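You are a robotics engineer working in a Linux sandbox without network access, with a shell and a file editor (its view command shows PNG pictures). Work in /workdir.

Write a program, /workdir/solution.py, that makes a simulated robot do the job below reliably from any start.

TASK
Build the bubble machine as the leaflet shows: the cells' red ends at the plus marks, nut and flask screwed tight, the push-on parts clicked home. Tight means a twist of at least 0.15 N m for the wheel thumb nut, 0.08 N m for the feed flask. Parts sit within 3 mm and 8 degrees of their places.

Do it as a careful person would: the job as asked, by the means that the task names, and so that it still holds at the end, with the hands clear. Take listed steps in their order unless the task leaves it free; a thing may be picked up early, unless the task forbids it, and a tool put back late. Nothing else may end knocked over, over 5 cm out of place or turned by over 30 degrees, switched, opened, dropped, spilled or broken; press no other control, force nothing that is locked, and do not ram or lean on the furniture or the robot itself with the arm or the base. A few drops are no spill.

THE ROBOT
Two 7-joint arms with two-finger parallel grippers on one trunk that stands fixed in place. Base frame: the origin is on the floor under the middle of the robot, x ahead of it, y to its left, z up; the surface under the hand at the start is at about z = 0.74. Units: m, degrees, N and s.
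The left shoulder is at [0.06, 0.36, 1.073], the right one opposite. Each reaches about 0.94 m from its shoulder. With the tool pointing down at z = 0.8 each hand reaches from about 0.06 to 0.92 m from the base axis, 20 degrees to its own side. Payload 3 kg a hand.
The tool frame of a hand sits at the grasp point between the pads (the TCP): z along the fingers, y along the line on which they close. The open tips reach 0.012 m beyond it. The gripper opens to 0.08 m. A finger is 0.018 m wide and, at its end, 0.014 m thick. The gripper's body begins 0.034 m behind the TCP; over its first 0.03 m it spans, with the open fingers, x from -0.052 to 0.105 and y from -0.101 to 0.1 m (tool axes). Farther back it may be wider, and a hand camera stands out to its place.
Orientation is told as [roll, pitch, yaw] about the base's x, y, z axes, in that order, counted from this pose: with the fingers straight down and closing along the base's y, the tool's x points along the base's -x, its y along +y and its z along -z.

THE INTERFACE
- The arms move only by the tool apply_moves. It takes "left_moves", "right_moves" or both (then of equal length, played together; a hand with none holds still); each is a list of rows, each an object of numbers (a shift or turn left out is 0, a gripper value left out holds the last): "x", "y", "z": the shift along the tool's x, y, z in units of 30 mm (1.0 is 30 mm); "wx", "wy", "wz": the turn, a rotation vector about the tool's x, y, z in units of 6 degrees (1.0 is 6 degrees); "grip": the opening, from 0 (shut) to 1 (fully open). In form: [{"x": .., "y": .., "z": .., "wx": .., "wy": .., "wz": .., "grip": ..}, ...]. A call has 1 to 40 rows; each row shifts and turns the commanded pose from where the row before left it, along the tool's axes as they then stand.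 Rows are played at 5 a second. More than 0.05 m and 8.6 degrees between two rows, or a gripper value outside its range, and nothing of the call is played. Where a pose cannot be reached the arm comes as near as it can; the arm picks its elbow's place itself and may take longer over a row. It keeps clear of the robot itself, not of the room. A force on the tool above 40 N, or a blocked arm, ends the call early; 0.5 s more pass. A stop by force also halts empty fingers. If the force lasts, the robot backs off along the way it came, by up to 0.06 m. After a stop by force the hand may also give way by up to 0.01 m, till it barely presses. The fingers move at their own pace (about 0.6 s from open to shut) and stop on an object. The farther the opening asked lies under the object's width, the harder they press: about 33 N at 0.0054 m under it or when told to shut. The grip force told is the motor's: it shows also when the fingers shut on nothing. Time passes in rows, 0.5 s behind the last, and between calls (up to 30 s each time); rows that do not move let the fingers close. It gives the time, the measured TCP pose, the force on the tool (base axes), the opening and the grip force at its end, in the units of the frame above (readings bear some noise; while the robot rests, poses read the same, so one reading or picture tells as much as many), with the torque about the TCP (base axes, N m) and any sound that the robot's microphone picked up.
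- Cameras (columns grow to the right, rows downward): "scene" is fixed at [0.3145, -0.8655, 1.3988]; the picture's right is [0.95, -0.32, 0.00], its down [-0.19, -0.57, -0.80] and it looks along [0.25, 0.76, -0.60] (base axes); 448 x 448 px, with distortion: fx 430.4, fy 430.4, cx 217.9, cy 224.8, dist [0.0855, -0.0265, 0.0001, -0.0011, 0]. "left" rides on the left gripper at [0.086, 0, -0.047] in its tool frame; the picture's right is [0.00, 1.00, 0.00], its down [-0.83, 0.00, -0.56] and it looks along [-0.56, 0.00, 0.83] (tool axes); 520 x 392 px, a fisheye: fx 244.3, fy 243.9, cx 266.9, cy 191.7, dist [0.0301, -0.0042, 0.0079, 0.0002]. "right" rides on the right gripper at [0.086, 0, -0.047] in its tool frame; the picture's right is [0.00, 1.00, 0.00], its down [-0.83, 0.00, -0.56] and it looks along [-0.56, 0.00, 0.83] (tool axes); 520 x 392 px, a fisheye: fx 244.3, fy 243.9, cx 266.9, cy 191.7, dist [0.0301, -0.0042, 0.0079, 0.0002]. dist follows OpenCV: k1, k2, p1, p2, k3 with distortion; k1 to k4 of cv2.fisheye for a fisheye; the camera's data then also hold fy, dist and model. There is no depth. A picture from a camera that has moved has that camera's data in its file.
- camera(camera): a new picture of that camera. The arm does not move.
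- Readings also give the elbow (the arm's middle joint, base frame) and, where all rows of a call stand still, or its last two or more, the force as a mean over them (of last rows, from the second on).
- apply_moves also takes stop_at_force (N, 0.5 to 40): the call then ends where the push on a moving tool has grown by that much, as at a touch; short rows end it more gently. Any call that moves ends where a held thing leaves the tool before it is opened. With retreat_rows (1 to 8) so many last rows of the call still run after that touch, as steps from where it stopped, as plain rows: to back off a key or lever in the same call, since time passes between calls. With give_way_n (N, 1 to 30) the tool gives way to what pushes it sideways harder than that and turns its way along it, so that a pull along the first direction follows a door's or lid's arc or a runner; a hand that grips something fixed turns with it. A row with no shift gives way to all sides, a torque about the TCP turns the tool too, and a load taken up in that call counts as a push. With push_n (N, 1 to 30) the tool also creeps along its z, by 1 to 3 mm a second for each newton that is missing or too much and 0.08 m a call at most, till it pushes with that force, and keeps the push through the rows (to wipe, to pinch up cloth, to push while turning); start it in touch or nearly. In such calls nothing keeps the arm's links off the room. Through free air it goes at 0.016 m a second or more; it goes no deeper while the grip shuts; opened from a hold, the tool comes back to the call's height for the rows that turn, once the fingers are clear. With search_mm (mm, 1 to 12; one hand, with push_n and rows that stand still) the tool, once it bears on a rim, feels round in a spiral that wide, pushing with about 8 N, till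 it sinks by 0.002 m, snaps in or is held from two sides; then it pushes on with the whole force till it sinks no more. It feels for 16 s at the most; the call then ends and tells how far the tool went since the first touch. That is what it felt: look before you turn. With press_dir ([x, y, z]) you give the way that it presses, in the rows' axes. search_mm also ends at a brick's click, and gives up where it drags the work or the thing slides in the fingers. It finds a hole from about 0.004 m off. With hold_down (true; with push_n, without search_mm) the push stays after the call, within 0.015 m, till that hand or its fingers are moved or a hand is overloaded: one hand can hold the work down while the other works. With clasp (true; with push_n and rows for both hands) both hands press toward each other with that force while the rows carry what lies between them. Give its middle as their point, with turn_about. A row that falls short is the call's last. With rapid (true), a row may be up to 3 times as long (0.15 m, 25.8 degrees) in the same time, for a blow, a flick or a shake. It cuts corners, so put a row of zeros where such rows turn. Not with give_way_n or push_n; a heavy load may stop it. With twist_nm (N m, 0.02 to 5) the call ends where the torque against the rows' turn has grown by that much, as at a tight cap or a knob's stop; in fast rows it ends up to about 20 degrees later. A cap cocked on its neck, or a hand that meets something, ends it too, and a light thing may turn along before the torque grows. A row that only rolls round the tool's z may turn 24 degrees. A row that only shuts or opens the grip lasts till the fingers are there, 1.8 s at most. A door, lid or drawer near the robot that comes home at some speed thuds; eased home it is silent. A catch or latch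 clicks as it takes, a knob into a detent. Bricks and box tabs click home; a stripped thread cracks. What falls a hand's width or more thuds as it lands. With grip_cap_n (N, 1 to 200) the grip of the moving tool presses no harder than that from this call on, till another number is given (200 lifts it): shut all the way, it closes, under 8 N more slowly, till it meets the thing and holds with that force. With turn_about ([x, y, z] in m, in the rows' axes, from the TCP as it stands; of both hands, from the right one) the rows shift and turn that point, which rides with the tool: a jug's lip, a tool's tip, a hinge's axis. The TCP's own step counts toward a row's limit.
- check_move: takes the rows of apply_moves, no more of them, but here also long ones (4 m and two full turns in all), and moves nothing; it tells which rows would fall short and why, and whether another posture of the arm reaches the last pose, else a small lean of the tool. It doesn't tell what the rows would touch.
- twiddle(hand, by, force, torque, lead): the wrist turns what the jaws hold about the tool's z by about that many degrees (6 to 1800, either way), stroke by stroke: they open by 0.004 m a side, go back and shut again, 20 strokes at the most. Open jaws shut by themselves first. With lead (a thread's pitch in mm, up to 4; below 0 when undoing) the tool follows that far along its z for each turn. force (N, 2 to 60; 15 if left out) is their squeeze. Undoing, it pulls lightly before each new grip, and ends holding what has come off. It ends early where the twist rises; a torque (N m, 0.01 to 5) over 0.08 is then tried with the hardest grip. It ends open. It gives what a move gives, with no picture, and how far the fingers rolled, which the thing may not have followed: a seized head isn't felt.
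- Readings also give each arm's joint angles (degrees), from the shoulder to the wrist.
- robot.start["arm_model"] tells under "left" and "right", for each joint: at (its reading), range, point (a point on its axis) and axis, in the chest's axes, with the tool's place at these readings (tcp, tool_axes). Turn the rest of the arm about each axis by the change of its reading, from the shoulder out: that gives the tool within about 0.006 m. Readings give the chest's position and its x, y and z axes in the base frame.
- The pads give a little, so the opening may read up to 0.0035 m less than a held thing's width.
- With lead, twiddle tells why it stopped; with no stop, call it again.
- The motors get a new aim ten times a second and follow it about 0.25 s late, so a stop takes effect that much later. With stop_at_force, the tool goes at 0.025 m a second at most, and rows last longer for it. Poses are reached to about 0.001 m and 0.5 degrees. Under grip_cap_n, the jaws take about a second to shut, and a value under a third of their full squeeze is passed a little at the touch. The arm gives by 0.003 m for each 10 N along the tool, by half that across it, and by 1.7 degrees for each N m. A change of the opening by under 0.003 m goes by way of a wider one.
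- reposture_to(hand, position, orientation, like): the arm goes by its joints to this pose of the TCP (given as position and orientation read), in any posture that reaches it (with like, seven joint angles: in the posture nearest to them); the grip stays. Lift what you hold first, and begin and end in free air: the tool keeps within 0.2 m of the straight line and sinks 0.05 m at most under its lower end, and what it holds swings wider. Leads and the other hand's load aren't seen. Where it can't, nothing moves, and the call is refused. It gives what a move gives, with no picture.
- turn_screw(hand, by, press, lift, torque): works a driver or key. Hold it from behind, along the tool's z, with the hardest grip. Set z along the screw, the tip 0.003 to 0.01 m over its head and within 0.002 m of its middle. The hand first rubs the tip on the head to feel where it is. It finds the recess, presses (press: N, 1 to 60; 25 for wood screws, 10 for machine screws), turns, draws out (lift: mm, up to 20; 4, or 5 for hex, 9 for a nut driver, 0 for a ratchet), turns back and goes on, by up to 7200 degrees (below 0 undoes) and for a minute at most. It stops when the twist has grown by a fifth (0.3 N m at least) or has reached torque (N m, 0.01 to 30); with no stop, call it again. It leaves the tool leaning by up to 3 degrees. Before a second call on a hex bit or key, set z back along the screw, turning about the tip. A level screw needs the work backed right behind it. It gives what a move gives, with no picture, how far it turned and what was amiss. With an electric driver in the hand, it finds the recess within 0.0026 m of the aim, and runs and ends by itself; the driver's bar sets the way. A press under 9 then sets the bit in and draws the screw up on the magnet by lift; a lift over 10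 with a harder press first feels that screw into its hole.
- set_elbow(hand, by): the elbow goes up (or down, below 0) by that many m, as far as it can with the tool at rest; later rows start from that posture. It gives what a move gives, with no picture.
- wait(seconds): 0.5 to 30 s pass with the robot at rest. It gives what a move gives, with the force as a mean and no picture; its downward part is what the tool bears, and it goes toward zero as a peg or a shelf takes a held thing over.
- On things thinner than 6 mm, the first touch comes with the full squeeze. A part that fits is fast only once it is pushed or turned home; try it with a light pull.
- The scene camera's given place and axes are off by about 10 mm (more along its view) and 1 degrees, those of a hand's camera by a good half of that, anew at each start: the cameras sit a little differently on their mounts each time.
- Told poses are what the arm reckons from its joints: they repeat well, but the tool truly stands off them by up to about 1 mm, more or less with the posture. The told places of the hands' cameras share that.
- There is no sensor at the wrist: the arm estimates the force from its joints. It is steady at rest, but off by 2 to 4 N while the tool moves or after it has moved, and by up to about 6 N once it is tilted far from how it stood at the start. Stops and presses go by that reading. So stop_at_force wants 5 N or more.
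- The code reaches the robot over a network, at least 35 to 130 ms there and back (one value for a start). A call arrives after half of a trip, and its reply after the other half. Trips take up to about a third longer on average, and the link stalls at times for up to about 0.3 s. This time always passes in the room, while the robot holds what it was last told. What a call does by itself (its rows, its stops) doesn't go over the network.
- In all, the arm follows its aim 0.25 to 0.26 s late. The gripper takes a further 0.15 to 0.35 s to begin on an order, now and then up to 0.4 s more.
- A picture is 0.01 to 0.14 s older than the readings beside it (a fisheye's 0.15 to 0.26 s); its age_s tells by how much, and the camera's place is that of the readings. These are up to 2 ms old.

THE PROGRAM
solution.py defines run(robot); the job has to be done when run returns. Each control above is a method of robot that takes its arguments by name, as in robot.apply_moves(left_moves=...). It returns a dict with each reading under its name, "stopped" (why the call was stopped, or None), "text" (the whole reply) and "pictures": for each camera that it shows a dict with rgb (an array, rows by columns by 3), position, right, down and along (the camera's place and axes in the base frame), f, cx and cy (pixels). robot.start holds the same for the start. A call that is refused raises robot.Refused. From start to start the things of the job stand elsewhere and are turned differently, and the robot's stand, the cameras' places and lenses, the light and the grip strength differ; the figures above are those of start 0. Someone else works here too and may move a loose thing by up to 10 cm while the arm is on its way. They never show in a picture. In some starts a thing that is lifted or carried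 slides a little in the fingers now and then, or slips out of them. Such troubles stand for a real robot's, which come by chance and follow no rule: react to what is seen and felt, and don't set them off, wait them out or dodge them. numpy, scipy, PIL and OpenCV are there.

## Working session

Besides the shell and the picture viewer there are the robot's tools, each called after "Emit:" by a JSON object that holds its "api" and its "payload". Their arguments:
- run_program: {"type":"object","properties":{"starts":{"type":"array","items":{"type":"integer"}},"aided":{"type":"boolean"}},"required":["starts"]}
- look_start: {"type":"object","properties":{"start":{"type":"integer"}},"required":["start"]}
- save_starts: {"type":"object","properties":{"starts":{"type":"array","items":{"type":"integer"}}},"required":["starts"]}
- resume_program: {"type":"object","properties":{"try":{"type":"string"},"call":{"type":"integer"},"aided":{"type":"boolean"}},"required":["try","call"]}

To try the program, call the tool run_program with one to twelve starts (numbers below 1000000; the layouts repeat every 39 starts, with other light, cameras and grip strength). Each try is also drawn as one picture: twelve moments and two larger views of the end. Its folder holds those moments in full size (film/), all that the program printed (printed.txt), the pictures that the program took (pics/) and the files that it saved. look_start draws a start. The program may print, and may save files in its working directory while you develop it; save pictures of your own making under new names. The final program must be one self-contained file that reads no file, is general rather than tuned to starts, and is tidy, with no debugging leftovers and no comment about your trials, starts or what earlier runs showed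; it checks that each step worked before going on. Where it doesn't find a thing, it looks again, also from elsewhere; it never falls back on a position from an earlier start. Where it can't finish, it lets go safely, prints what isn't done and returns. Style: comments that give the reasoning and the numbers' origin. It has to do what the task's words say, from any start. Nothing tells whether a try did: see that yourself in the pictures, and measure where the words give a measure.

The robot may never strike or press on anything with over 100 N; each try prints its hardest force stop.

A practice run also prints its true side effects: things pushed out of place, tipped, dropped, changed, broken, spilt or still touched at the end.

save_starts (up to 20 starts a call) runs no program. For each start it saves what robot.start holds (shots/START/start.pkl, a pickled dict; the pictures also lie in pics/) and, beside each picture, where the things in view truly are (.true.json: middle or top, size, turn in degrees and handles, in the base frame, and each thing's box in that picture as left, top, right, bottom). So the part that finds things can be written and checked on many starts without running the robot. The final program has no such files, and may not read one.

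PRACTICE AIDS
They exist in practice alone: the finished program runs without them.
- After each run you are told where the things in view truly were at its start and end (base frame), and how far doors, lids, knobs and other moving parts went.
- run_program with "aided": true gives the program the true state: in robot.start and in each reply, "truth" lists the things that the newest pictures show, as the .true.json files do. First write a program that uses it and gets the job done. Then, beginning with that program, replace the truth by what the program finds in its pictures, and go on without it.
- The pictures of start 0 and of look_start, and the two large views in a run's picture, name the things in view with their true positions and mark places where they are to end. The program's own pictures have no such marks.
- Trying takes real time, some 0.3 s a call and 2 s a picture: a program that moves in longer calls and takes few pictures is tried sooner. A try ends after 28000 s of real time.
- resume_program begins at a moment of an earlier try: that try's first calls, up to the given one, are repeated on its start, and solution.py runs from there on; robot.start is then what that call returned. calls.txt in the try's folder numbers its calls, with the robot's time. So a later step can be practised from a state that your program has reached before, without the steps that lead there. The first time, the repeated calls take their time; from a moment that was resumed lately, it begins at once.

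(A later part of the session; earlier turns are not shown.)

```bash
cd /workdir && ls && wc -l src/* && sed -n 330,470p src/70_fitter.py
```

```text
dev
pics
runs
shots
solution.py
src
start0
v
    24 src/00_head.py
    81 src/10_geometry.py
   164 src/20_shapes.py
    24 src/30_paints.py
   110 src/35_models.py
   124 src/37_kinds.py
   182 src/40_view.py
   127 src/45_fit.py
   193 src/47_find.py
   316 src/50_bench.py
   232 src/60_hand.py
   329 src/65_plan.py
   537 src/70_fitter.py
  2443 total
        for _ in range(5):
            reply = hand.call("twiddle", hand=hand.side, by=-1800, lead=-kind.lead, torque=2 * kind.torque)
            hand.aim = hand.pose
            note("  undo", (hand.pose - goal)[:3, 3] / MM, hand.read("force"), hand.opening, extra(reply))  # dev
            if hand.opening < kind.width + 1.5:
                hand.part = part
                self.lift(hand)
                hand.unwind()
                return False
        raise Trouble(f"{part} turns neither tight nor loose")

    def mount(self, errand):
        """Puts the held part on its seat, lets go and checks by a picture that it sits there."""
        hand, part, bench = errand.hand, errand.part, self.bench
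        kind, (_, parent, _) = KINDS[part.kind], bench.open_step()
        seat = inverse(parent.pose) @ errand.end
        # One that has dropped into its seat may have caught there, so it isn't pulled out but only pushed home.
        off, turned = misfit(part.kind, hand.pose @ hand.hold, errand.end)
        in_seat = math.hypot(*off[:2]) < 2 and off[2] < kind.depth - 4 and turned < 6
        if in_seat:
            seat = min(seat @ repeats(part.kind), key=lambda same: gap(parent.pose @ same, hand.pose @ hand.hold)[1])
        for attempt in range(3):
            if attempt or not in_seat:
                self.line_up(hand, parent, seat)
            goal = parent.pose @ seat @ inverse(hand.hold)
            if self.slide_home(hand, goal) and (not kind.torque or self.screw_tight(hand, goal)):
                break
        else:
            raise Trouble(f"{part} wouldn't go home")
        part.parent, part.number = parent, errand.number
        bench.place(part, parent.pose @ seat)
        self.let_go(hand, errand.leave.opening)
        if kind.torque:
            hand.unwind()
        view = hand.look()
        bench.measure_base(view)
        if parent is not bench.base:
            bench.measure_mounted(parent, view)
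        if not bench.sits_right(part, [view]):
            self.inspect(part)

    def inspect(self, part):
        """Looks at a mounted part from three sides. If it isn't on its seat, it counts as loose again."""
        views = self.look_closely(part.middle)
        if views and not self.bench.sits_right(part, views):
            print(f"{part} doesn't sit right")
            note("UNMOUNT", part.kind)  # dev
            self.bench.unmount(part)

    def settle_doubt(self):
        """Looks for the base or the mounted part that a view didn't show in its place."""
        if self.bench.doubted is self.bench.base:
            self.find_base()
        else:
            self.inspect(self.bench.doubted)
        self.bench.doubted = None

    def review(self):
        """Looks over the finished machine from three sides, and returns the parts that show but not on their seats."""
        bench, shown, seated = self.bench, set(), set()
        dev_dump("review", state=dev_state(bench))  # dev
        for view in self.look_round(raised(bench.base.pose, 0.05)[:3, 3], (-110, 0, 110), 0.2):
            note("review", view.n)  # dev
            if bench.measure_base(view):
                bench.measure_mounted(bench.named("hub"), view)
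                parts = [part for part in bench.parts if part.parent and bench.shows_well(part, view)]
                shown.update(parts)
                seated.update([part for part in parts if part not in seated and bench.sits_right(part, [view])])
        return [part for part in bench.parts if part in shown - seated]

    def straighten_wheel(self):
        """Turns the free hub by a wand's socket till two of its pins lie along the base, as the leaflet shows."""
        bench, hub = self.bench, self.bench.named("hub")
        # The pads keep outside the nut's flange, which covers the inner third of the sockets.
        grasps = [Grasp(inverse(tool_pose((10 * MM, 0, 14 * MM), yaw)), KINDS["wand"].width) for yaw in (0, 180)]
        for _ in range(3):
            view = self.look_at(hub.middle, 0.155)
            if bench.measure_base(view):
                bench.measure_mounted(hub, view)
            # The strokes that screw the nut on turn the hub back the other way, by about 3 degrees in all.
            turned = wrap(yaw_of(inverse(bench.base.pose) @ hub.pose) + 3, 60)
            note("wheel", turned, hub_truth(self.hands[0]))  # dev
            if abs(turned) < 1.5:
                return
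            planners = [Planner(self.hands, bench, part) for part in bench.parts if part.kind == "wand"]
            stop, hand = min(((planner.best_stop(hand, planner.part.pose, grasp, LEAVING), hand)
                              for planner, hand, grasp in itertools.product(planners, self.hands, grasps)),
                             key=lambda option: option[0].cost)
            if stop.cost == math.inf:
                raise Trouble("no hand reaches the wheel")
            self.go(hand, backed(stop.tool, 0.03), stop.opening)
            if not hand.feel(stop.tool)["stopped"]:
                hand.play([hand.aim], 0.0, grip_cap_n=12)
                arc = [hub.pose @ upright(0, 0, 0, -share * turned) for share in np.linspace(0, 1, 5)[1:]]
                hand.move(*(pose @ inverse(hub.pose) @ stop.tool for pose in arc), pace=MM, stop_at_force=TOUCH)
                note("  turned", extra(hand.readings), hand.read("force"), hand.opening)  # dev
                bench.place(hub, arc[-1])
            self.let_go(hand, stop.opening)

    def recover(self, errand):
        """After trouble: sets down a part that is still held, and lifts the hand clear."""
        hand = errand.hand
        for _ in range(2):
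            try:
                hand.call("wait", seconds=1.0)
                hand.aim = hand.pose
                if hand.part:
                    aside = Planner(self.hands, self.bench, hand.part).set_down(hand, errand.grasp, errand.take)
                    if aside.leave.cost < math.inf:
                        return self.set_down(aside)
                break
            except Trouble as trouble:
                print(trouble)
                note("TROUBLE 2", trouble)  # dev
        self.free(hand)

    def free(self, hand):
        """Lifts a hand clear. What is still between its fingers is first set down on whatever is below."""
        hand.aim = hand.pose
        if hand.opening > 1 and hand.read("grasp_force") > 5:
            if hand.part:
                hand.part.lose(hand.pose[:3, 3])
            hand.part = None
            hand.feel(raised(hand.aim, TABLE_Z + FINGERTIPS * MM - hand.aim[2, 3]))
            hand.play([hand.aim], hand.opening + LEAVING[1])
        hand.move(backed(hand.aim, 0.045), pace=STEADY)

    def carry_out(self, errand):
        """Runs an errand, and puts things in order again if it goes wrong."""
        note(errand.part.kind, "RELAY" if errand.number is None else "mount", errand.hand.side, errand.take.cost, errand.leave.cost, errand.take.opening, errand.leave.opening, errand.take.tool[:3, 3] / MM, errand.leave.tool[:3, 3] / MM, 180 - lean_of(errand.take.tool), 180 - lean_of(errand.leave.tool), errand.grasp.width, lean_of(errand.grasp.released), lean_of(errand.grasp.rest))  # dev
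        stop = errand.take
        try:
            if self.take(errand):
                stop = errand.leave
                (self.set_down if errand.number is None else self.mount)(errand)
        except Trouble as trouble:
            print(f"{trouble}; trying again")
            self.bench.failures.append(stop.tool)
            note("TROUBLE", trouble)  # dev
            self.recover(errand)
```

```bash
cd /workdir && cat src/50_bench.py
```

```text
# ---------------------------------------------------------------- what lies on the table

# In the order in which they are looked for: plain white, grey and black things are told apart by what is left over.
KIT = ["hub", "cover", "rack", "stand", "duct", "dish", "nut", "gearbox", "wick", "flask", "fan", *["wand"] * 6,
       "cell", "cell", "arm", "knob", "motor"]
FIXTURES = ("rack", "stand")        # parts may lie on them; they stay where they are
# The merits of finds: true ones reach 0.7 to 0.9 and look-alikes about 0.4. A doubtful one gets a closer look.
SURE, DOUBTFUL = 0.55, 0.4


def best_find(finds, least):
    """The best of some (merit, place) that is over a least merit, else a place of None. A clear one ends the search."""
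    best = least, None
    for find in finds:
        best = max(best, find, key=lambda entry: entry[0])
        if best[0] > 0.75:
            break
    return best


class Thing:
    """One thing on the bench."""

    def __init__(self, kind):
        self.kind, self.shape = kind, SHAPES[kind]
        self.pose = None            # in the room; None while it is held or not found
        self.last_seen = None       # the point to look at when it has gone missing
        self.parent = None          # once it is mounted: what it sits on,
        self.seat = None            # its pose on that,
        self.number = None          # and which of its step's seats that is

    def __str__(self):
        return f"the {KINDS[self.kind].name if self.kind in KINDS else self.kind}"

    @property
    def middle(self):
        return self.last_seen if self.pose is None else carry(self.pose, self.shape.middle)

    @property
    def levels(self):
        """The heights over the table at which its paint shows best; the label covers most of the flask's side."""
        tall = self.shape.high[2] > 24.5 * MM and self.kind != "cell"
        return (55 * MM, 20 * MM) if self.kind == "flask" else (20 * MM,) if tall else (5 * MM,)

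    @property
    def loose(self):
        """Whether it is a part of the kit that isn't mounted yet."""
        return self.kind in KINDS and self.kind not in FIXTURES and self.parent is None

    def lose(self, near=None):
        """Gives up its place, so that it is looked for there or near some other point."""
        self.last_seen = self.middle if near is None else near
        self.pose = self.parent = None


class Bench:
    """The things on the table and where they were last seen."""

    def __init__(self):
        self.base, self.leaflet = Thing("base"), Thing("leaflet")
        self.parts = [Thing(kind) for kind in KIT]
        self.top = np.zeros((0, 3))         # points of the table top,
        self.inside = np.zeros(0)           # and how far each is from its edges
        self.failures = []                  # the tool's poses at which something went wrong
        self.doubted = None                 # the base or a mounted part, when a view didn't show it in its place

    def things(self, without=()):
        """The things whose places are known."""
        return [t for t in (self.base, self.leaflet, *self.parts) if t.pose is not None and t not in without]

    def bodies(self, without=()):
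        return [(thing.shape, thing.pose) for thing in self.things(without)]

    def cloud(self, without=()):
        """Points all over the known things, and one on the floor so that there is always a nearest."""
        return np.vstack([np.zeros(3), *(carry(pose, shape.skin) for shape, pose in self.bodies(without))])

    def open_step(self):
        """The first step that isn't done: the sort of part, what it goes on and the free seats there, by number."""
        for kind, on, seats in mounting_plan():
            done = [part.number for part in self.parts if part.kind == kind and part.parent]
            if len(done) < len(seats):
                return kind, self.named(on), {n: seat for n, seat in enumerate(seats) if n not in done}
        return None

    def named(self, kind):
        return next(thing for thing in (self.base, *self.parts) if thing.kind == kind)

    def over_plate(self, points, margin):
        """Whether any of some points is over the base's plate, with that widened by a margin."""
        local = carry(inverse(self.base.pose), np.reshape(points, (-1, 3)))
        return (abs(local[:, :2]) < SHAPES["plate"].high[:2] + margin).all(axis=1).any()

    def strays(self):
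        """The loose parts that lie on the machine."""
        return [part for part in self.things()
                if part.loose and self.over_plate(carry(part.pose, part.shape.skin), -2 * MM)]

    def machine(self, upto):
        """Stand-ins for the parts of all steps up to that of one kind, as they are to sit on the base."""
        ghosts, poses = [], {"base": self.base.pose}
        for kind, on, seats in mounting_plan():
            for seat in seats:
                ghost = Thing(kind)
                ghost.parent, ghost.pose = self.base, poses[on] @ seat
                poses[kind] = ghost.pose
                ghosts.append(ghost)
            if kind == upto:
                return ghosts

    def place(self, thing, pose):
        """Notes a new pose for a thing and all that is mounted on it."""
        thing.pose = pose
        if thing.parent:
            thing.seat = inverse(thing.parent.pose) @ pose
        for part in self.parts:
            if part.parent is thing:
                self.place(part, pose @ part.seat)

    def unmount(self, part):
        """Takes a part, and all that was mounted on it, for loose again and to be looked for."""
        for other in self.parts:
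            if other.parent is part:
                self.unmount(other)
        part.lose()

    def chart_top(self, views):
        """Notes where there is table to set things on: all that looks like it, with the things on it filled in."""
        chart = Chart(views, 0)
        top = cv2.morphologyEx((chart.layer("table") > 0.5).astype(np.uint8), cv2.MORPH_CLOSE, np.ones((21, 21)))
        inside = cv2.distanceTransform(top, cv2.DIST_L2, 3)[::3, ::3] * chart.STEP
        self.top, self.inside = chart.points[::3, ::3][inside > 0.05], inside[inside > 0.05]

    def measure(self, thing, views, poses, span, may_lean=False):
        """The best (merit, pose) for a loose thing near some poses; the merit joins its outline and its edges."""
        shape, others = thing.shape, self.bodies([thing])
        score, pose = match(views, shape, poses, span, others)
        if score < 0.25:
            return 0.0, pose
        # The hub's pins hardly show in its outline.
        pose, agreed = max((fit(views, shape, pose @ upright(0, 0, 0, yaw), FLAT, others)
                            for yaw in range(0, 60 if thing.kind == "hub" else 1, 10)),
                           key=lambda found: thing.kind == "hub" and evidence(views, shape, found[0], others))
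        if len(views) > 1 and (may_lean or lean_of(pose) > 0.01 or thing.kind == "flask"):
            # It may lie on the rack, lean on its edge or stand in the stand, which takes two views to tell.
            pose, agreed = fit(views, shape, pose, ALL_SIX, others, (5, 3, 2, 2, 2), doubt=(0.01, 0.2))
        return math.sqrt(score * agreed), settled(thing.kind, pose)

    def charts(self, views, *area):
        """A function that gives the chart at a height, drawing each only once."""
        hiding = self.bodies(self.parts)
        return functools.cache(lambda height: Chart(views, height, hiding, *area))

    def finds_on_table(self, thing, views, charts, ways):
        """The (merit, pose) of each likely place for a thing on the table, lying in any of some ways."""
        radius = thing.shape.radius
        # Parts may lie on fixtures, but no two parts share their room, nor two fixtures.
        taken = self.cloud([t for t in self.things()
                            if t not in self.parts or (t.kind in FIXTURES) != (thing.kind in FIXTURES)])
        for level in thing.levels:
            spots = charts(level).spots(KINDS[thing.kind].paint, min(radius, 0.02 if level > 0.01 else 0.06), taken)
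            # Nearer is the robot itself, and no hand reaches farther out.
            for spot in itertools.islice((spot for spot in spots if 0.15 < spot[0] < 1.05), 4):
                if near := best_views(views, spot, 3, self.bodies()):
                    poses = resting_poses(thing.kind, ways, *spot[:2])
                    merit, pose = self.measure(thing, near, poses, 0.012 + 0.3 * radius)
                    away = KDTree(taken).query(carry(pose, thing.shape.skin))[0]
                    if np.mean(away < 4 * MM) < 0.3:
                        yield merit * (0.75 if self.by_leaflet(spot) else 1), pose

    def by_leaflet(self, point):
        """Whether a point lies where the leaflet's print or its white margin may pass for a part."""
        if self.leaflet.pose is None:
            return point[0] > 0.95
        x, y, _ = carry(inverse(self.leaflet.pose), point)
        return y > -0.01 and abs(x) < self.leaflet.shape.high[0] + 0.05 + y

    def finds_on_seats(self, thing, views, point, reach):
        """The same for a part that may have dropped into a seat of its own near a point."""
        kind, parent, seats = self.open_step() or (None, None, {})
        for pose in (parent.pose @ seat for seat in seats.values() if kind == thing.kind):
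            if np.linalg.norm((carry(pose, thing.shape.middle) - point)[:2]) < reach:
                turns = [pose @ upright(0, 0, 0, yaw) for yaw in range(0, KINDS[kind].repeat % 180 or 1, 12)]
                yield self.measure(thing, views, turns, 2 * MM, may_lean=True)

    def finds_on_plate(self, thing, views, spot):
        """The same for a part that may have come to rest on the base's plate, at about a spot."""
        if self.over_plate(spot, 0.02) and spot[2] < TABLE_Z + DECK * MM + 2 * thing.shape.radius:
            for way in KINDS[thing.kind].rests:
                poses = [raised(pose, DECK * MM) for pose in resting_poses(thing.kind, [way], *spot[:2])]
                yield self.measure(thing, views, poses, 8 * MM + 0.3 * thing.shape.radius)

    def finds_on_top(self, thing, views, point):
        """The same for a thing that may have fallen on others near a point."""
        traces = Traces(views, thing.shape, self.bodies([thing]))
        for spot in itertools.islice(traces.spots(point), 2):
            if len(near := best_views(views, spot, 4, self.bodies([thing]))) > 1:
                yield from (self.measure(thing, near, [pose], 3 * MM) for pose in traces.poses(spot, 4))
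                yield from self.finds_on_plate(thing, near, spot)

    def search(self, views):
        """Looks all over the views for all the things as they are laid out. Doubtful finds are only noted."""
        charts = self.charts(views)
        for count in (1, None):
            for thing in self.parts:
                if thing.pose is None:
                    ways = KINDS[thing.kind].rests[:count]
                    merit, thing.pose = best_find(self.finds_on_table(thing, views, charts, ways), DOUBTFUL)
                    note("  search", thing.kind, merit, *(() if thing.pose is None else (thing.middle / MM, lean_of(thing.pose))))  # dev
                    if thing.pose is not None and (merit < SURE or count is None):
                        thing.lose()

    def locate(self, thing, views, near, tried):
        """The likeliest point for a missing thing, within 0.3 m of one or anywhere, but for those tried; or None."""
        area = () if near is None else (near[:2], 0.3)
        finds = self.finds_on_table(thing, views, self.charts(views, *area), KINDS[thing.kind].rests)
        if near is not None:
            finds = itertools.chain(finds, self.finds_on_seats(thing, views, near, 0.1),
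                                    self.finds_on_top(thing, views, near))
        spots = ((merit, carry(pose, thing.shape.middle)) for merit, pose in finds)
        merit, spot = best_find(((merit, spot) for merit, spot in spots
                                 if all(np.linalg.norm(spot - old) > 0.015 for old in tried)), 0.25)
        note("  locate", thing.kind, merit, *(() if spot is None else (spot / MM,)))  # dev
        return spot

    def identify(self, thing, views, spot):
        """Works out from close views how a thing lies at a spot: on the table, in a seat or on other things."""
        others, kind = self.bodies([thing]), thing.kind
        starts = [[way] for pose in Traces(views, thing.shape, others).poses(spot, 4)
                  for way in (pose, end_over_end(kind, pose))]
        if spot[2] < TABLE_Z + thing.shape.radius + 0.01:
            starts += [resting_poses(kind, [way], *spot[:2]) for way in KINDS[kind].rests]
        finds = [*(self.measure(thing, views, poses, 8 * MM, may_lean=True) for poses in starts),
                 *self.finds_on_plate(thing, views, spot), *self.finds_on_seats(thing, views, spot, 0.025)]
        # Many parts have the same outline either way up, and views from above tell little of the height. So the best
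        # find is tried again both ways and higher up, and then the inner edges decide.
        best = max(finds, key=lambda find: find[0])[1]
        finds += [self.measure(thing, views, [raised(way, rise * MM)], 4 * MM, may_lean=True)
                  for way in (best, end_over_end(kind, best)) for rise in (0, 3, 6)]
        dev_finds(self, thing, views, spot, finds)  # dev

        def weight(pose):           # a find has been set level, so it first gets back any slight lean
            pose, _ = fit(views, thing.shape, pose, ALL_SIX, others, (3, 2, 2), doubt=(0.01, 0.2))
            return evidence(views, thing.shape, pose, others)

        thing.pose = max((pose for merit, pose in finds if merit > SURE), key=weight, default=None)

    def measure_neighbours(self, thing, views):
        """Measures the loose things round one that has been found again, since it may have pushed them."""
        for other in self.things([thing]):
            if other.loose and np.linalg.norm(other.middle - thing.middle) < 0.06 + other.shape.radius:
                about = frame(other.middle)
                turns = [about @ upright(0, 0, 0, yaw) @ inverse(about) @ other.pose for yaw in range(-36, 37, 12)]
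                merit, pose = self.measure(other, views, turns, 0.015, may_lean=other in self.strays())
                note("  neighbour", other.kind, merit, misfit(other.kind, pose, other.pose))  # dev
                if merit > SURE:
                    other.pose = pose

    def notice(self, view, load=()):
        """Gives up the places of loose things where a view shows bare table, and returns those things."""
        gone = []
        for thing in self.things():
            if thing in self.parts and thing.parent is None and np.linalg.norm(thing.middle - view.eye) < 0.35:
                score = match([view], thing.shape, [thing.pose], 3 * MM, [*self.bodies([thing]), *load])[0]
                if score < -0.25:
                    note("  gone", thing.kind, score)  # dev
                    thing.lose()
                    gone.append(thing)
        return gone

    def measure_base(self, view, load=()):
        """Measures the base anew and returns whether it is still about there.

        The arm's own error of up to a mm changes with its posture, so the base is let rise and lean a little: that
        puts its sockets where this posture will find them.
        """
        flat = upright(*self.base.pose[:2, 3], TABLE_Z, yaw_of(self.base.pose))
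        pose, agreed = fit([view], self.base.shape, flat, ALL_SIX, [*self.bodies([self.base]), *load], (8, 5, 3, 2, 2),
                           doubt=((5 * MM, 5 * MM, MM), (0.002, 0.002, 0.05)))
        note("  base", agreed, twist_of(inverse(self.base.pose) @ pose) / MM)  # dev
        if agreed > 0.45:
            self.place(self.base, pose)
        return agreed > 0.45

    def measure_mounted(self, part, view, load=()):
        """Measures a part that others go on within the play of its seat, and returns whether it is there at all.

        The hub turns freely. Where a part is missing, a tenth of its edges agree by chance.
        """
        wands = [wand for wand in self.parts if wand.kind == "wand" and wand.parent is part]
        shape = wheel_shape(tuple(sorted(wand.number for wand in wands))) if wands else part.shape
        others, found = [*self.bodies([part, *wands]), *load], []
        for yaw in (0, -7, 7, -14, 14, -21, 21, -28, 28) if part.kind == "hub" else (0,):
            pose, agreed = fit([view], shape, part.pose @ upright(0, 0, 0, yaw), FLAT, others, (4, 2, 2, 2, 2),
                               doubt=(MM, 0.1))
            found.append((evidence([view], shape, pose, others), agreed, pose))
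        _, agreed, pose = max(found, key=lambda entry: entry[0])
        note("  parent", part.kind, _, agreed, twist_of(inverse(part.pose) @ pose) / MM, yaw_of(inverse(self.base.pose) @ pose))  # dev
        if agreed > 0.4:
            self.place(part, pose)
        return agreed > 0.25

    def sits_right(self, part, views):
        """Whether views show a mounted part down on its seat: to 2.5 mm and 6 degrees, inside the task's limits."""
        pose, agreed = fit(views, part.shape, part.pose, ALL_SIX, self.bodies([part]), (8, 5, 3, 2, 2),
                           doubt=((MM, MM, 5 * MM), (0.02, 0.02, 0.1)))
        off, turned = misfit(part.kind, pose, part.pose)
        note("  seated", part.kind, agreed, off, turned)  # dev
        return agreed > 0.45 and off[2] < 2.5 and turned < 6

    def likeness_in_place(self, part, view):
        """The share of a mounted part's edges that a view shows in their places; None if under 40 of them are in sight."""
        others = self.bodies([part])
        if (~Edges(view, part.shape, part.pose, others).plain).sum() < 40:
            return None
        return fit([view], part.shape, part.pose, ALL_SIX, others, (3, 2, 2), doubt=(MM, 0.02))[1]
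```

```bash
cd /workdir && sed -n 1,330p src/70_fitter.py
```

```text
# ---------------------------------------------------------------- getting about and looking

# A round of lookouts over one half of the table, as far as a hand reaches: x, |y| and the wrist's turn. They lie 0.3 m
# apart, which is about what one view shows clearly.
TOUR = ((0.35, 0.15, 100), (0.35, 0.5, -30), (0.6, 0.58, 100), (0.85, 0.4, -30), (0.85, 0.1, 100), (0.6, 0.3, -30))


class Scout:
    """The robot at its bench, as far as it travels and looks for things."""

    def __init__(self, robot):
        readings = dict(robot.start)
        self.robot, self.bench = robot, Bench()
        self.hands = [Hand(robot, side, readings) for side in ("right", "left")]

    def route(self, hand, goal):
        """A line of poses from straight over the hand to straight over a goal that clears all things by 20 mm.

        A part is carried as low as that allows, so that it can't fall far. An empty hand stays over the tallest loose
        part, wherever that may have been put.
        """
        line, points = [hand.aim, *hand.path([hand.aim, goal], 0.015, 6, ease=False)], self.bench.cloud()
        if hand.aim[:3, 2] @ goal[:3, 2] < 0.85:        # from one tilt to quite another it passes upright
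            half = line[len(line) // 2]
            half = tool_pose(half[:3, 3], split_turn(half[:3, :3])[0])
            line = [hand.aim, *hand.path([hand.aim, half, goal], 0.015, 6, ease=False)]
        tree, ends = KDTree(points), [hand.aim[2, 3], goal[2, 3]]

        def at(pose, height):
            return hand.within_reach(raised(pose, height - pose[2, 3]), 5 * MM)

        def clear(pose):
            # room() looks no farther than the fingertips, so it is asked 25 mm lower as well.
            rooms = [room(pose, points), room(raised(pose, -25 * MM), points) + 15, over_table(pose, FULL_OPENING)]
            if hand.part:
                skin = carry(pose @ hand.hold, hand.part.shape.skin[::3])
                rooms += [tree.query(skin)[0].min() / MM, (skin[:, 2].min() - TABLE_Z) / MM]
            return min(rooms) > 20

        heights = np.linspace(*np.maximum(ends, TABLE_Z + 0.12), len(line))
        if hand.part:
            heights = np.r_[ends[0], np.full(len(line) - 2, min(ends)), ends[1]]
        for i, pose in enumerate(line):
            while heights[i] < 1.1 and not clear(at(pose, heights[i])):
                heights[i] += 0.01
        # It goes up once and down once, by ramps of 45 degrees that begin a step early.
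        heights = np.minimum(np.maximum.accumulate(heights), np.maximum.accumulate(heights[::-1])[::-1])
        along = np.arange(len(line)) * np.linalg.norm((goal - hand.aim)[:2, 3]) / len(line)
        heights = (heights - np.maximum(abs(along - along[:, None]) - 0.02, 0)).max(axis=1)
        return [at(pose, height) for pose, height in zip(line, heights)]

    def travel(self, hand, goal, opening=None):
        """Takes a hand to a pose. Among the things it comes down slowly, feeling for one that was put in its way."""
        # A posture that has gone far awry is put right beforehand, and any other once the arm keeps falling short.
        for limit in (math.inf if hand.part else 100, 60, 0):
            if hand.awry() > limit:
                hand.untangle()
            line = self.route(hand, goal)
            low = goal[2, 3] < min(TABLE_Z + 0.17, line[-1][2, 3] - 5 * MM)
            legs = [line[0], line] if low else [line[0], line, goal]
            reply = hand.move(*legs, pace=STEADY if hand.part else BRISK, opening=opening)
            if not reply["stopped"]:
                hand.raise_elbow()
                if low and gap(hand.pose, line[-1])[0] < 4 * MM:
                    reply = hand.move(goal, pace=STEADY, stop_at_force=1.5 * TOUCH)
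            if reply["stopped"]:
                raise Trouble(f"the {hand.side} hand was {reply['stopped']}")
            if gap(hand.pose, goal)[0] < 4 * MM:
                return
            note("  short", gap(hand.pose, goal)[0] / MM, extra(reply), hand.read("joint angles"))  # dev
        raise Trouble(f"the {hand.side} hand couldn't reach its goal")

    def rest(self, hand):
        if gap(hand.aim, hand.rest)[0] > 0.02:
            self.travel(hand, hand.rest)

    def go(self, hand, goal, opening=None):
        """Takes a hand to a pose, once the other is out of the way."""
        for other in self.hands:
            if other is not hand:
                self.rest(other)
        self.travel(hand, goal, opening)

    def look_at(self, point, height=0.25, wrist=0.0, pitch=0.0, hand=None):
        """A view of a point from a camera about so high over it, or from as near as the hand may go."""
        hand = hand or self.hands[int(point[1] > 0)]
        axes = tool_pose((0, 0, 0), hand.easy_yaw(np.array(point)) + SIDES[hand.side] * wrist, pitch)
        # The clear part of the picture has its middle 25 degrees from the tool's z.
        sight = axes[:3, :3] @ turn("y", -25) @ UP
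        eye = np.array([*point, TABLE_Z][:3]) + sight * height / sight[2]
        pose = shifted(axes, eye - carry(axes, CAMERA_MOUNT[:3, 3]))
        pose[0, 3] = max(pose[0, 3], 0.3)           # clear of the robot's trunk
        points = self.bench.cloud()
        while room(raised(hand.within_reach(pose), -30 * MM), points) < 30:
            pose = raised(pose, 0.02)
        self.go(hand, hand.within_reach(pose), FULL_OPENING)
        return hand.look()

    def survey(self):
        """Finds the base, calibrates both cameras on it, and finds the leaflet and the parts."""
        bench = self.bench
        views = [View(self.robot.start["pictures"][hand.side], hand.lens, hand.pose, hand.opening * MM)
                 for hand in self.hands]
        for point in ((0.62, -0.05), (0.5, -0.25), (0.5, 0.15), (0.8, -0.1)):
            views.append(self.look_at(point, 0.4, 0, hand=self.hands[0]))
            bench.base.pose = find_plate(views)
            if bench.base.pose is not None:
                break
        else:
            raise Trouble("the base wasn't found")
        bench.leaflet.pose = find_leaflet(views, bench.base.pose)
        for hand in self.hands:
            views += self.calibrate_camera(hand)
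            for x, y in ((0.15, 0.2), (0.15, 0.42), (-0.1, 0.42), (-0.1, 0.2)):
                views.append(self.look_at(bench.base.pose[:2, 3] + (x, SIDES[hand.side] * y), 0.27, 45, hand=hand))
        bench.leaflet.pose = find_leaflet(views, bench.base.pose)
        bench.chart_top(views)
        bench.search(views)
        for part in bench.parts:            # till it is found, a part is in the way unawares
            if part.pose is None:
                self.find(part, needed=part.loose)

    def calibrate_camera(self, hand):
        """Looks at the base from four sides to find how the camera sits on the hand, and returns the views."""
        base = self.bench.base
        for _ in range(3):
            views = [self.look_at(base.pose[:2, 3], height, wrist, pitch, hand)
                     for height, wrist, pitch in ((0.22, -65, 0), (0.2, 0, 15), (0.26, 45, -15), (0.22, 95, 0))]
            pose = find_plate(views[1:2])
            pose, _ = calibrate(views, SHAPES["plate"], base.pose if pose is None else pose, (16, 12, 8, 5, 3, 2))
            pose, agreed = calibrate(views, base.shape, right_way_round(views, pose), (4, 3, 2, 2, 2))
            note("calibrated", hand.side, agreed, pose[:3, 3] / MM, yaw_of(pose), twist_of(hand.lens.error) / MM)  # dev
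            if agreed > 0.6:
                base.pose = pose
                return views
            hand.lens.error = np.eye(4)
            pose = find_plate(views[-1:])
            base.pose = base.pose if pose is None else pose
        raise Trouble(f"the {hand.side} camera couldn't be calibrated")

    def find_base(self):
        """Finds the base again after it has been moved, with all that is mounted on it."""
        bench, base = self.bench, self.bench.base
        for wrist in (0, 80, -60):
            views = [self.look_at(base.middle[:2], 0.33, wrist + more) for more in (0, 40)]
            flat = upright(*base.pose[:2, 3], TABLE_Z, yaw_of(base.pose))
            pose = match(views, SHAPES["plate"], [flat @ upright(0, 0, 0, yaw) for yaw in range(-45, 46, 3)], 0.12)[1]
            before = base.pose
            bench.place(base, fit(views, SHAPES["plate"], pose, FLAT, reaches=(8, 5, 3, 2))[0])
            if bench.measure_base(views[-1]):
                return
            bench.place(base, before)
        raise Trouble("the base wasn't found again")

    def look_round(self, point, wrists, height=0.25, pitch=0.0):
        """Views of a point from several sides, as far as a hand gets there; things that have gone are noticed."""
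        views = []
        for wrist in wrists:
            try:
                views.append(self.look_at(point, height, wrist, pitch))
                self.bench.notice(views[-1])
            except Trouble as trouble:
                print(f"{trouble}; looking from elsewhere")
        return views

    def look_closely(self, point):
        """Views of a point from close by and all round."""
        return self.look_round(point, (-110, 0, 110), 0.13, -12)

    def find(self, part, needed):
        """Looks for a part round where it was last seen, and all over the table if it is needed now."""
        last, views, tried = part.last_seen, [], []
        rounds = [] if last is None else [(last, [(last[:2], wrists)]) for wrists in ((-50, 70), (10, -110, 120))]
        if needed:
            rounds += [(None, [((x, side * y), (wrist,)) for x, y, wrist in TOUR]) for side in (-1, 1)]
        for near, lookouts in rounds:
            views += [view for point, wrists in lookouts for view in self.look_round(point, wrists)]
            spot = self.bench.locate(part, views, near, tried) if views else None
            if spot is not None and len(close := self.look_closely(spot)) > 1:
                self.bench.identify(part, close, spot)
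                if part.pose is not None:
                    return self.bench.measure_neighbours(part, close)
                views, tried = views + close, tried + [spot]
        part.last_seen = None


# ---------------------------------------------------------------- the work

class Fitter(Scout):
    """The robot at its bench, as it takes parts and mounts them."""

    def check_hold(self, hand, view):
        """Measures how the held part lies in the fingers, and returns whether the view shows that clearly.

        A slide along the fingers looks much like a shift toward the camera, so it is believed only where it is large.
        """
        shape, others, held, axes = hand.part.shape, self.bench.bodies(), view.tool @ hand.hold, view.tool[:3, :3]
        pose, agreed = max((fit([view], shape, shifted(held, slide * MM * axes[:, 2]), ALL_SIX, others,
                                (5, 3, 2, 2, 2, 2), axes, ((2 * MM, 0.3 * MM, 3 * MM), (0.005, 0.05, 0.05)))
                            for slide in (0, 3, 6)), key=lambda found: evidence([view], shape, found[0], others))
        slide = (carry(pose, shape.middle) - carry(held, shape.middle)) @ axes[:, 2]
        swing = math.degrees(twist_of(pose @ inverse(held))[3:] @ axes[:, 1])
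        if abs(slide) < 1.2 * MM and abs(swing) < 1.5:
            pose, agreed = fit([view], shape, held, ALL_SIX, others, (5, 3, 2, 2), axes,
                               ((2 * MM, 0.3 * MM, 0.4 * MM), (0.005, 0.01, 0.05)))
        note("  hold", agreed, slide / MM, swing, twist_of(inverse(view.tool) @ pose @ inverse(hand.hold)) / MM, hand.opening)  # dev
        if agreed > 0.3:
            hand.hold = inverse(view.tool) @ pose
        return agreed > 0.3

    def take(self, errand):
        """Looks at a part from close by and grips it; or returns False, where things lie otherwise than planned."""
        hand, part, grasp, bench = errand.hand, errand.part, errand.grasp, self.bench
        planned = part.pose
        behind = max(0.045, 0.03 - carry(grasp.hold, part.shape.crease_points)[:, 2].min())
        self.go(hand, backed(errand.take.tool, behind), errand.take.opening)
        view = hand.look()
        merit, pose = bench.measure(part, [view], [planned], 0.012)
        note("  hover", merit, misfit(part.kind, pose, planned))  # dev
        if merit < 0.45:            # from a slant or in the hand's shadow its paint may fail, and then its edges decide
            pose, agreed = fit([view], part.shape, planned, FLAT, bench.bodies([part]))
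            note("  edges", agreed, misfit(part.kind, pose, planned))  # dev
            if agreed < 0.65:
                part.lose()
                raise Trouble(f"{part} isn't where it was")
        part.pose = pose
        off, turned = misfit(part.kind, pose, planned)
        if bench.notice(view) or np.linalg.norm(off) > min(5, errand.take.room) or turned > 8:
            return False
        alike = min(pose @ repeats(part.kind), key=lambda same: gap(same, planned)[1])
        tool = (alike if KINDS[part.kind].repeat else pose) @ inverse(planned) @ errand.take.tool
        part.lose()
        hand.move(backed(tool, behind - 0.01), pace=GENTLE)
        if hand.feel(tool)["stopped"] and gap(hand.pose, tool)[0] > 2.5 * MM:
            raise Trouble(f"the fingers met something on their way down to {part}")
        hand.play([hand.aim], 0.0, grip_cap_n=KINDS[part.kind].squeeze)
        note("  grip", hand.opening, hand.read("grasp_force"), twist_of(inverse(tool) @ hand.pose) / MM)  # dev
        # The pads give by up to 3.5 mm, and foam by some more.
        if not max(1, grasp.width - 5) < hand.opening < grasp.width + 1.5:
            hand.play([hand.aim], errand.take.opening)
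            raise Trouble(f"the fingers didn't close on {part}")
        # Closing fingers bring the part to their middle and square to their pads.
        hand.part, hand.width = part, hand.opening
        hand.hold = shifted(grasp.hold, (inverse(hand.pose) @ tool)[:3, 3] * (1, 0, 1))
        arm_drop(hand)  # dev
        return True

    def lift(self, hand):
        """Lifts the held part gently, out of the rack, the stand or a socket."""
        reply = hand.move(raised(hand.aim, 25 * MM), pace=2 * GENTLE)
        if reply["stopped"]:
            raise Trouble(f"the {hand.side} hand was {reply['stopped']}")

    def let_go(self, hand, opening):
        """Opens the fingers and draws them back."""
        hand.part = None
        hand.play([hand.aim], opening)
        hand.move(backed(hand.aim, 0.045), pace=STEADY)

    def set_down(self, errand):
        """Sets the held part down on the table, by feel."""
        hand, part = errand.hand, errand.part
        self.lift(hand)
        self.go(hand, raised(errand.end @ inverse(hand.hold), 0.03))
        view = hand.look()
        self.bench.notice(view, hand.load)
        clear = self.check_hold(hand, view)
        hand.feel(raised(errand.end @ inverse(hand.hold), -5 * MM))
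        height = (hand.pose @ hand.hold - errand.end)[2, 3]
        note("  set down", (hand.pose @ hand.hold - errand.end)[:3, 3] / MM)  # dev
        part.pose = errand.end
        if errand.grasp.released is not errand.grasp.rest or not clear or abs(height) > 2.5 * MM:
            part.lose()
        self.let_go(hand, errand.leave.opening)

    def line_up(self, hand, parent, seat):
        """Brings the held part over its seat and measures both there."""
        bench, over = self.bench, (KINDS[hand.part.kind].depth + 14) * MM
        self.lift(hand)
        self.go(hand, raised(parent.pose @ seat @ inverse(hand.hold), over))
        view = hand.look()
        if not bench.measure_base(view, hand.load):
            bench.doubted = bench.base
            raise Trouble("the base isn't where it was")
        if not self.check_hold(hand, view):
            raise Trouble(f"{hand.part} has turned in the fingers")
        if parent is not bench.base and not bench.measure_mounted(parent, view, hand.load):
            bench.doubted = parent
            raise Trouble(f"{parent} isn't where it was")

    def slide_home(self, hand, goal):
        """Lowers the held part into its seat and returns whether it went home; a screwed one only meets its thread."""
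        kind = KINDS[hand.part.kind]

        def home():
            return (hand.pose - goal)[2, 3] / MM < (kind.depth - 4 if kind.torque else 2.5)

        def clicked(reply):
            note("   ", (hand.pose - goal)[:3, 3] / MM, hand.read("force"), extra(reply)[:110])  # dev
            return kind.snaps and ("snap" in reply["text"] or "click" in reply["text"])

        if hand.aim[2, 3] > goal[2, 3] + (kind.depth + 8) * MM:
            hand.move(raised(goal, (kind.depth + 8) * MM), raised(goal, (kind.depth + 4) * MM), pace=GENTLE)
        # Most snaps take under 14 N, and 8 N is the least push that stands clear of the force reading's wander.
        force = 14 if kind.snaps else 8
        done = clicked(hand.feel(raised(goal, -3 * MM)))
        # It may only have grazed the rim, so it is pushed straight on first: feeling round can drag the machine.
        if not done and (kind.snaps or not home()):
            done = clicked(hand.press(force))
        if not done and not home():
            done = clicked(hand.press(force, search_mm=3))
        if kind.snaps and not done:
            done = clicked(hand.press(25))
        return done or home()

    def screw_tight(self, hand, goal):
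        """Turns the held nut or flask down its thread. One that binds before half the way is undone and held again."""
        part, kind, rolled = hand.part, KINDS[hand.part.kind], 0
        to_go = 360 * (hand.pose - goal)[2, 3] / MM / kind.lead
        to_go *= dev_undo(part)  # dev
        hand.part = None            # the thread holds it from here on
        for _ in range(5):
            reply = hand.call("twiddle", hand=hand.side, by=1800, lead=kind.lead, torque=kind.torque)
            hand.aim, rolled = hand.pose, rolled + reply["fingers rolled"]
            note("  twiddle", to_go, (hand.pose - goal)[:3, 3] / MM, hand.read("force"), hand.opening, extra(reply), hub_truth(hand))  # dev
            if reply["stopped"]:
                break
        if "torque asked" in str(reply["stopped"]) and rolled > to_go / 2:
            return True
        for _ in range(5):
```

```bash
cd /workdir && sed -n 470,540p src/70_fitter.py; cat dev/ed.py; cat dev/u5.py; cat dev/build.py
```

```text
    def choose_errand(self, kind, parent, seats, foresee):
        """The next errand of a step. Parts that lie on the machine go first, then those that it would grow over."""
        bench = self.bench
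        seats = {number: parent.pose @ seat for number, seat in seats.items()}
        for part in bench.strays() + (in_shadow(self.hands, bench) if foresee else []):
            errand = next_errand(self.hands, bench, [part], seats if part.kind == kind else None)
            if errand:
                return errand
        return next_errand(self.hands, bench, [part for part in bench.parts if part.kind == kind and part.loose], seats)

    def build(self):
        """Works through the leaflet's steps. Each part gets a few tries to spare for detours and mishaps."""
        bench, tries = self.bench, collections.Counter()
        while step := bench.open_step():
            kind, _, seats = step
            tries[kind, len(seats)] += 1
            if tries[kind, len(seats)] > 12:
                if dev_skip(bench, step): continue  # dev
                raise Trouble(f"{bench.named(kind)} couldn't be mounted")
            try:
                if bench.doubted:
                    self.settle_doubt()
                    continue
                for part in bench.parts:
                    if part.pose is None:
                        self.find(part, needed=part.kind == kind)
                if kind == "nut":
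                    self.straighten_wheel()
                # Gearbox and hub are where the machine grows higher and wider than the hand's body passes.
                errand = self.choose_errand(*step, foresee=kind in ("gearbox", "hub") and tries[kind, 1] < 6)
                if errand is None:
                    # What can't be taken as it is thought to lie gets another look.
                    tries[kind, len(seats)] += 3
                    note("NO ERRAND", kind)  # dev
                    for part in bench.things():
                        if part.kind == kind and part.loose:
                            part.lose()
                else:
                    self.carry_out(errand)
            except (Trouble, self.robot.Refused) as trouble:
                print(f"{trouble}; trying again")
                note("TROUBLE 3", trouble)  # dev
                for hand in self.hands:
                    self.free(hand)
        dev_end(self)  # dev

    def leave(self):
        """Takes both hands out of the way, empty."""
        for hand in self.hands:
            with contextlib.suppress(Trouble, self.robot.Refused):
                self.free(hand)
                self.rest(hand)


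def run(robot):
    robot = Recorder(robot)  # dev
    fitter, askew = Fitter(robot), []
    try:
        fitter.survey()
        fitter.build()
        askew = fitter.review()
    except (Trouble, robot.Refused) as trouble:
        print(f"Stopped: {trouble}")
    finally:
        fitter.leave()
    undone = [KINDS[part.kind].name for part in fitter.bench.parts if part.loose or part in askew]
    print(f"Not in place: {', '.join(undone)}." if undone else "The bubble machine is built.")
def sub(p,a,b,n=1):
    p='/workdir/src/'+p+'.py';s=open(p).read();assert s.count(a)>=1,(p,a);open(p,'w').write(s.replace(a,b) if n==0 else s.replace(a,b,n))
def between(p,a,b,new):
    p='/workdir/src/'+p+'.py';s=open(p).read();i=s.index(a);j=s.index(b,i) if b else len(s);open(p,'w').write(s[:i]+new+s[j:])
# review views: agreement of each mounted part as it is, and with a wrong model pose
from st import *
res=collections.defaultdict(list)
for run in sys.argv[1:]:
    R=[r for w,n,r in records(run) if w=='review']
    if not R: continue
    W=bench_of(R[0]['state']);ns=[int(l.split()[2]) for l in open(f'/workdir/runs/{run}/notes.txt') if l.split()[1]=='review']
    best=collections.defaultdict(lambda:[-1,-1,-1])
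    for n in ns:
        v=viewat(run,n);W.measure_base(v);W.measure_mounted(W.named('hub'),v)
        for i,p in enumerate(W.parts):
            if not p.parent: continue
            keep=p.pose
            for j,pose in enumerate((keep,raised(keep,-8*MM),shifted(keep,np.array([4,3,0])*MM))):
                p.pose=pose;a=W.likeness_in_place(p,v)
                if a is not None: best[i,p.kind][j]=max(best[i,p.kind][j],a)
            p.pose=keep
    for (i,k),b in best.items(): res[k].append(b)
for k,b in res.items():
    b=np.array(b);print(k,len(b),'true min',np.sort(b[:,0])[:4].round(2),'| 8mm high',np.median(b[:,1]).round(2),'| 5mm aside',np.median(b[:,2]).round(2))
"""usage: build.py final | build.py 99 [extra files...]  -> solution.py"""
import sys,glob,os
upto=sys.argv[1] if len(sys.argv)>1 else '99'
final=upto=='final'
parts=[open(f).read().strip('\n') for f in sorted(glob.glob('/workdir/src/*.py')) if final or os.path.basename(f)[:2]<=upto]
parts+=[open('/workdir/dev/'+f).read().strip('\n') for f in sys.argv[2:]]
text='\n\n\n'.join(parts)+'\n'
if final: text=''.join(l for l in text.splitlines(True) if not l.rstrip().endswith('# dev'))
open('/workdir/solution.py','w').write(text)
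```

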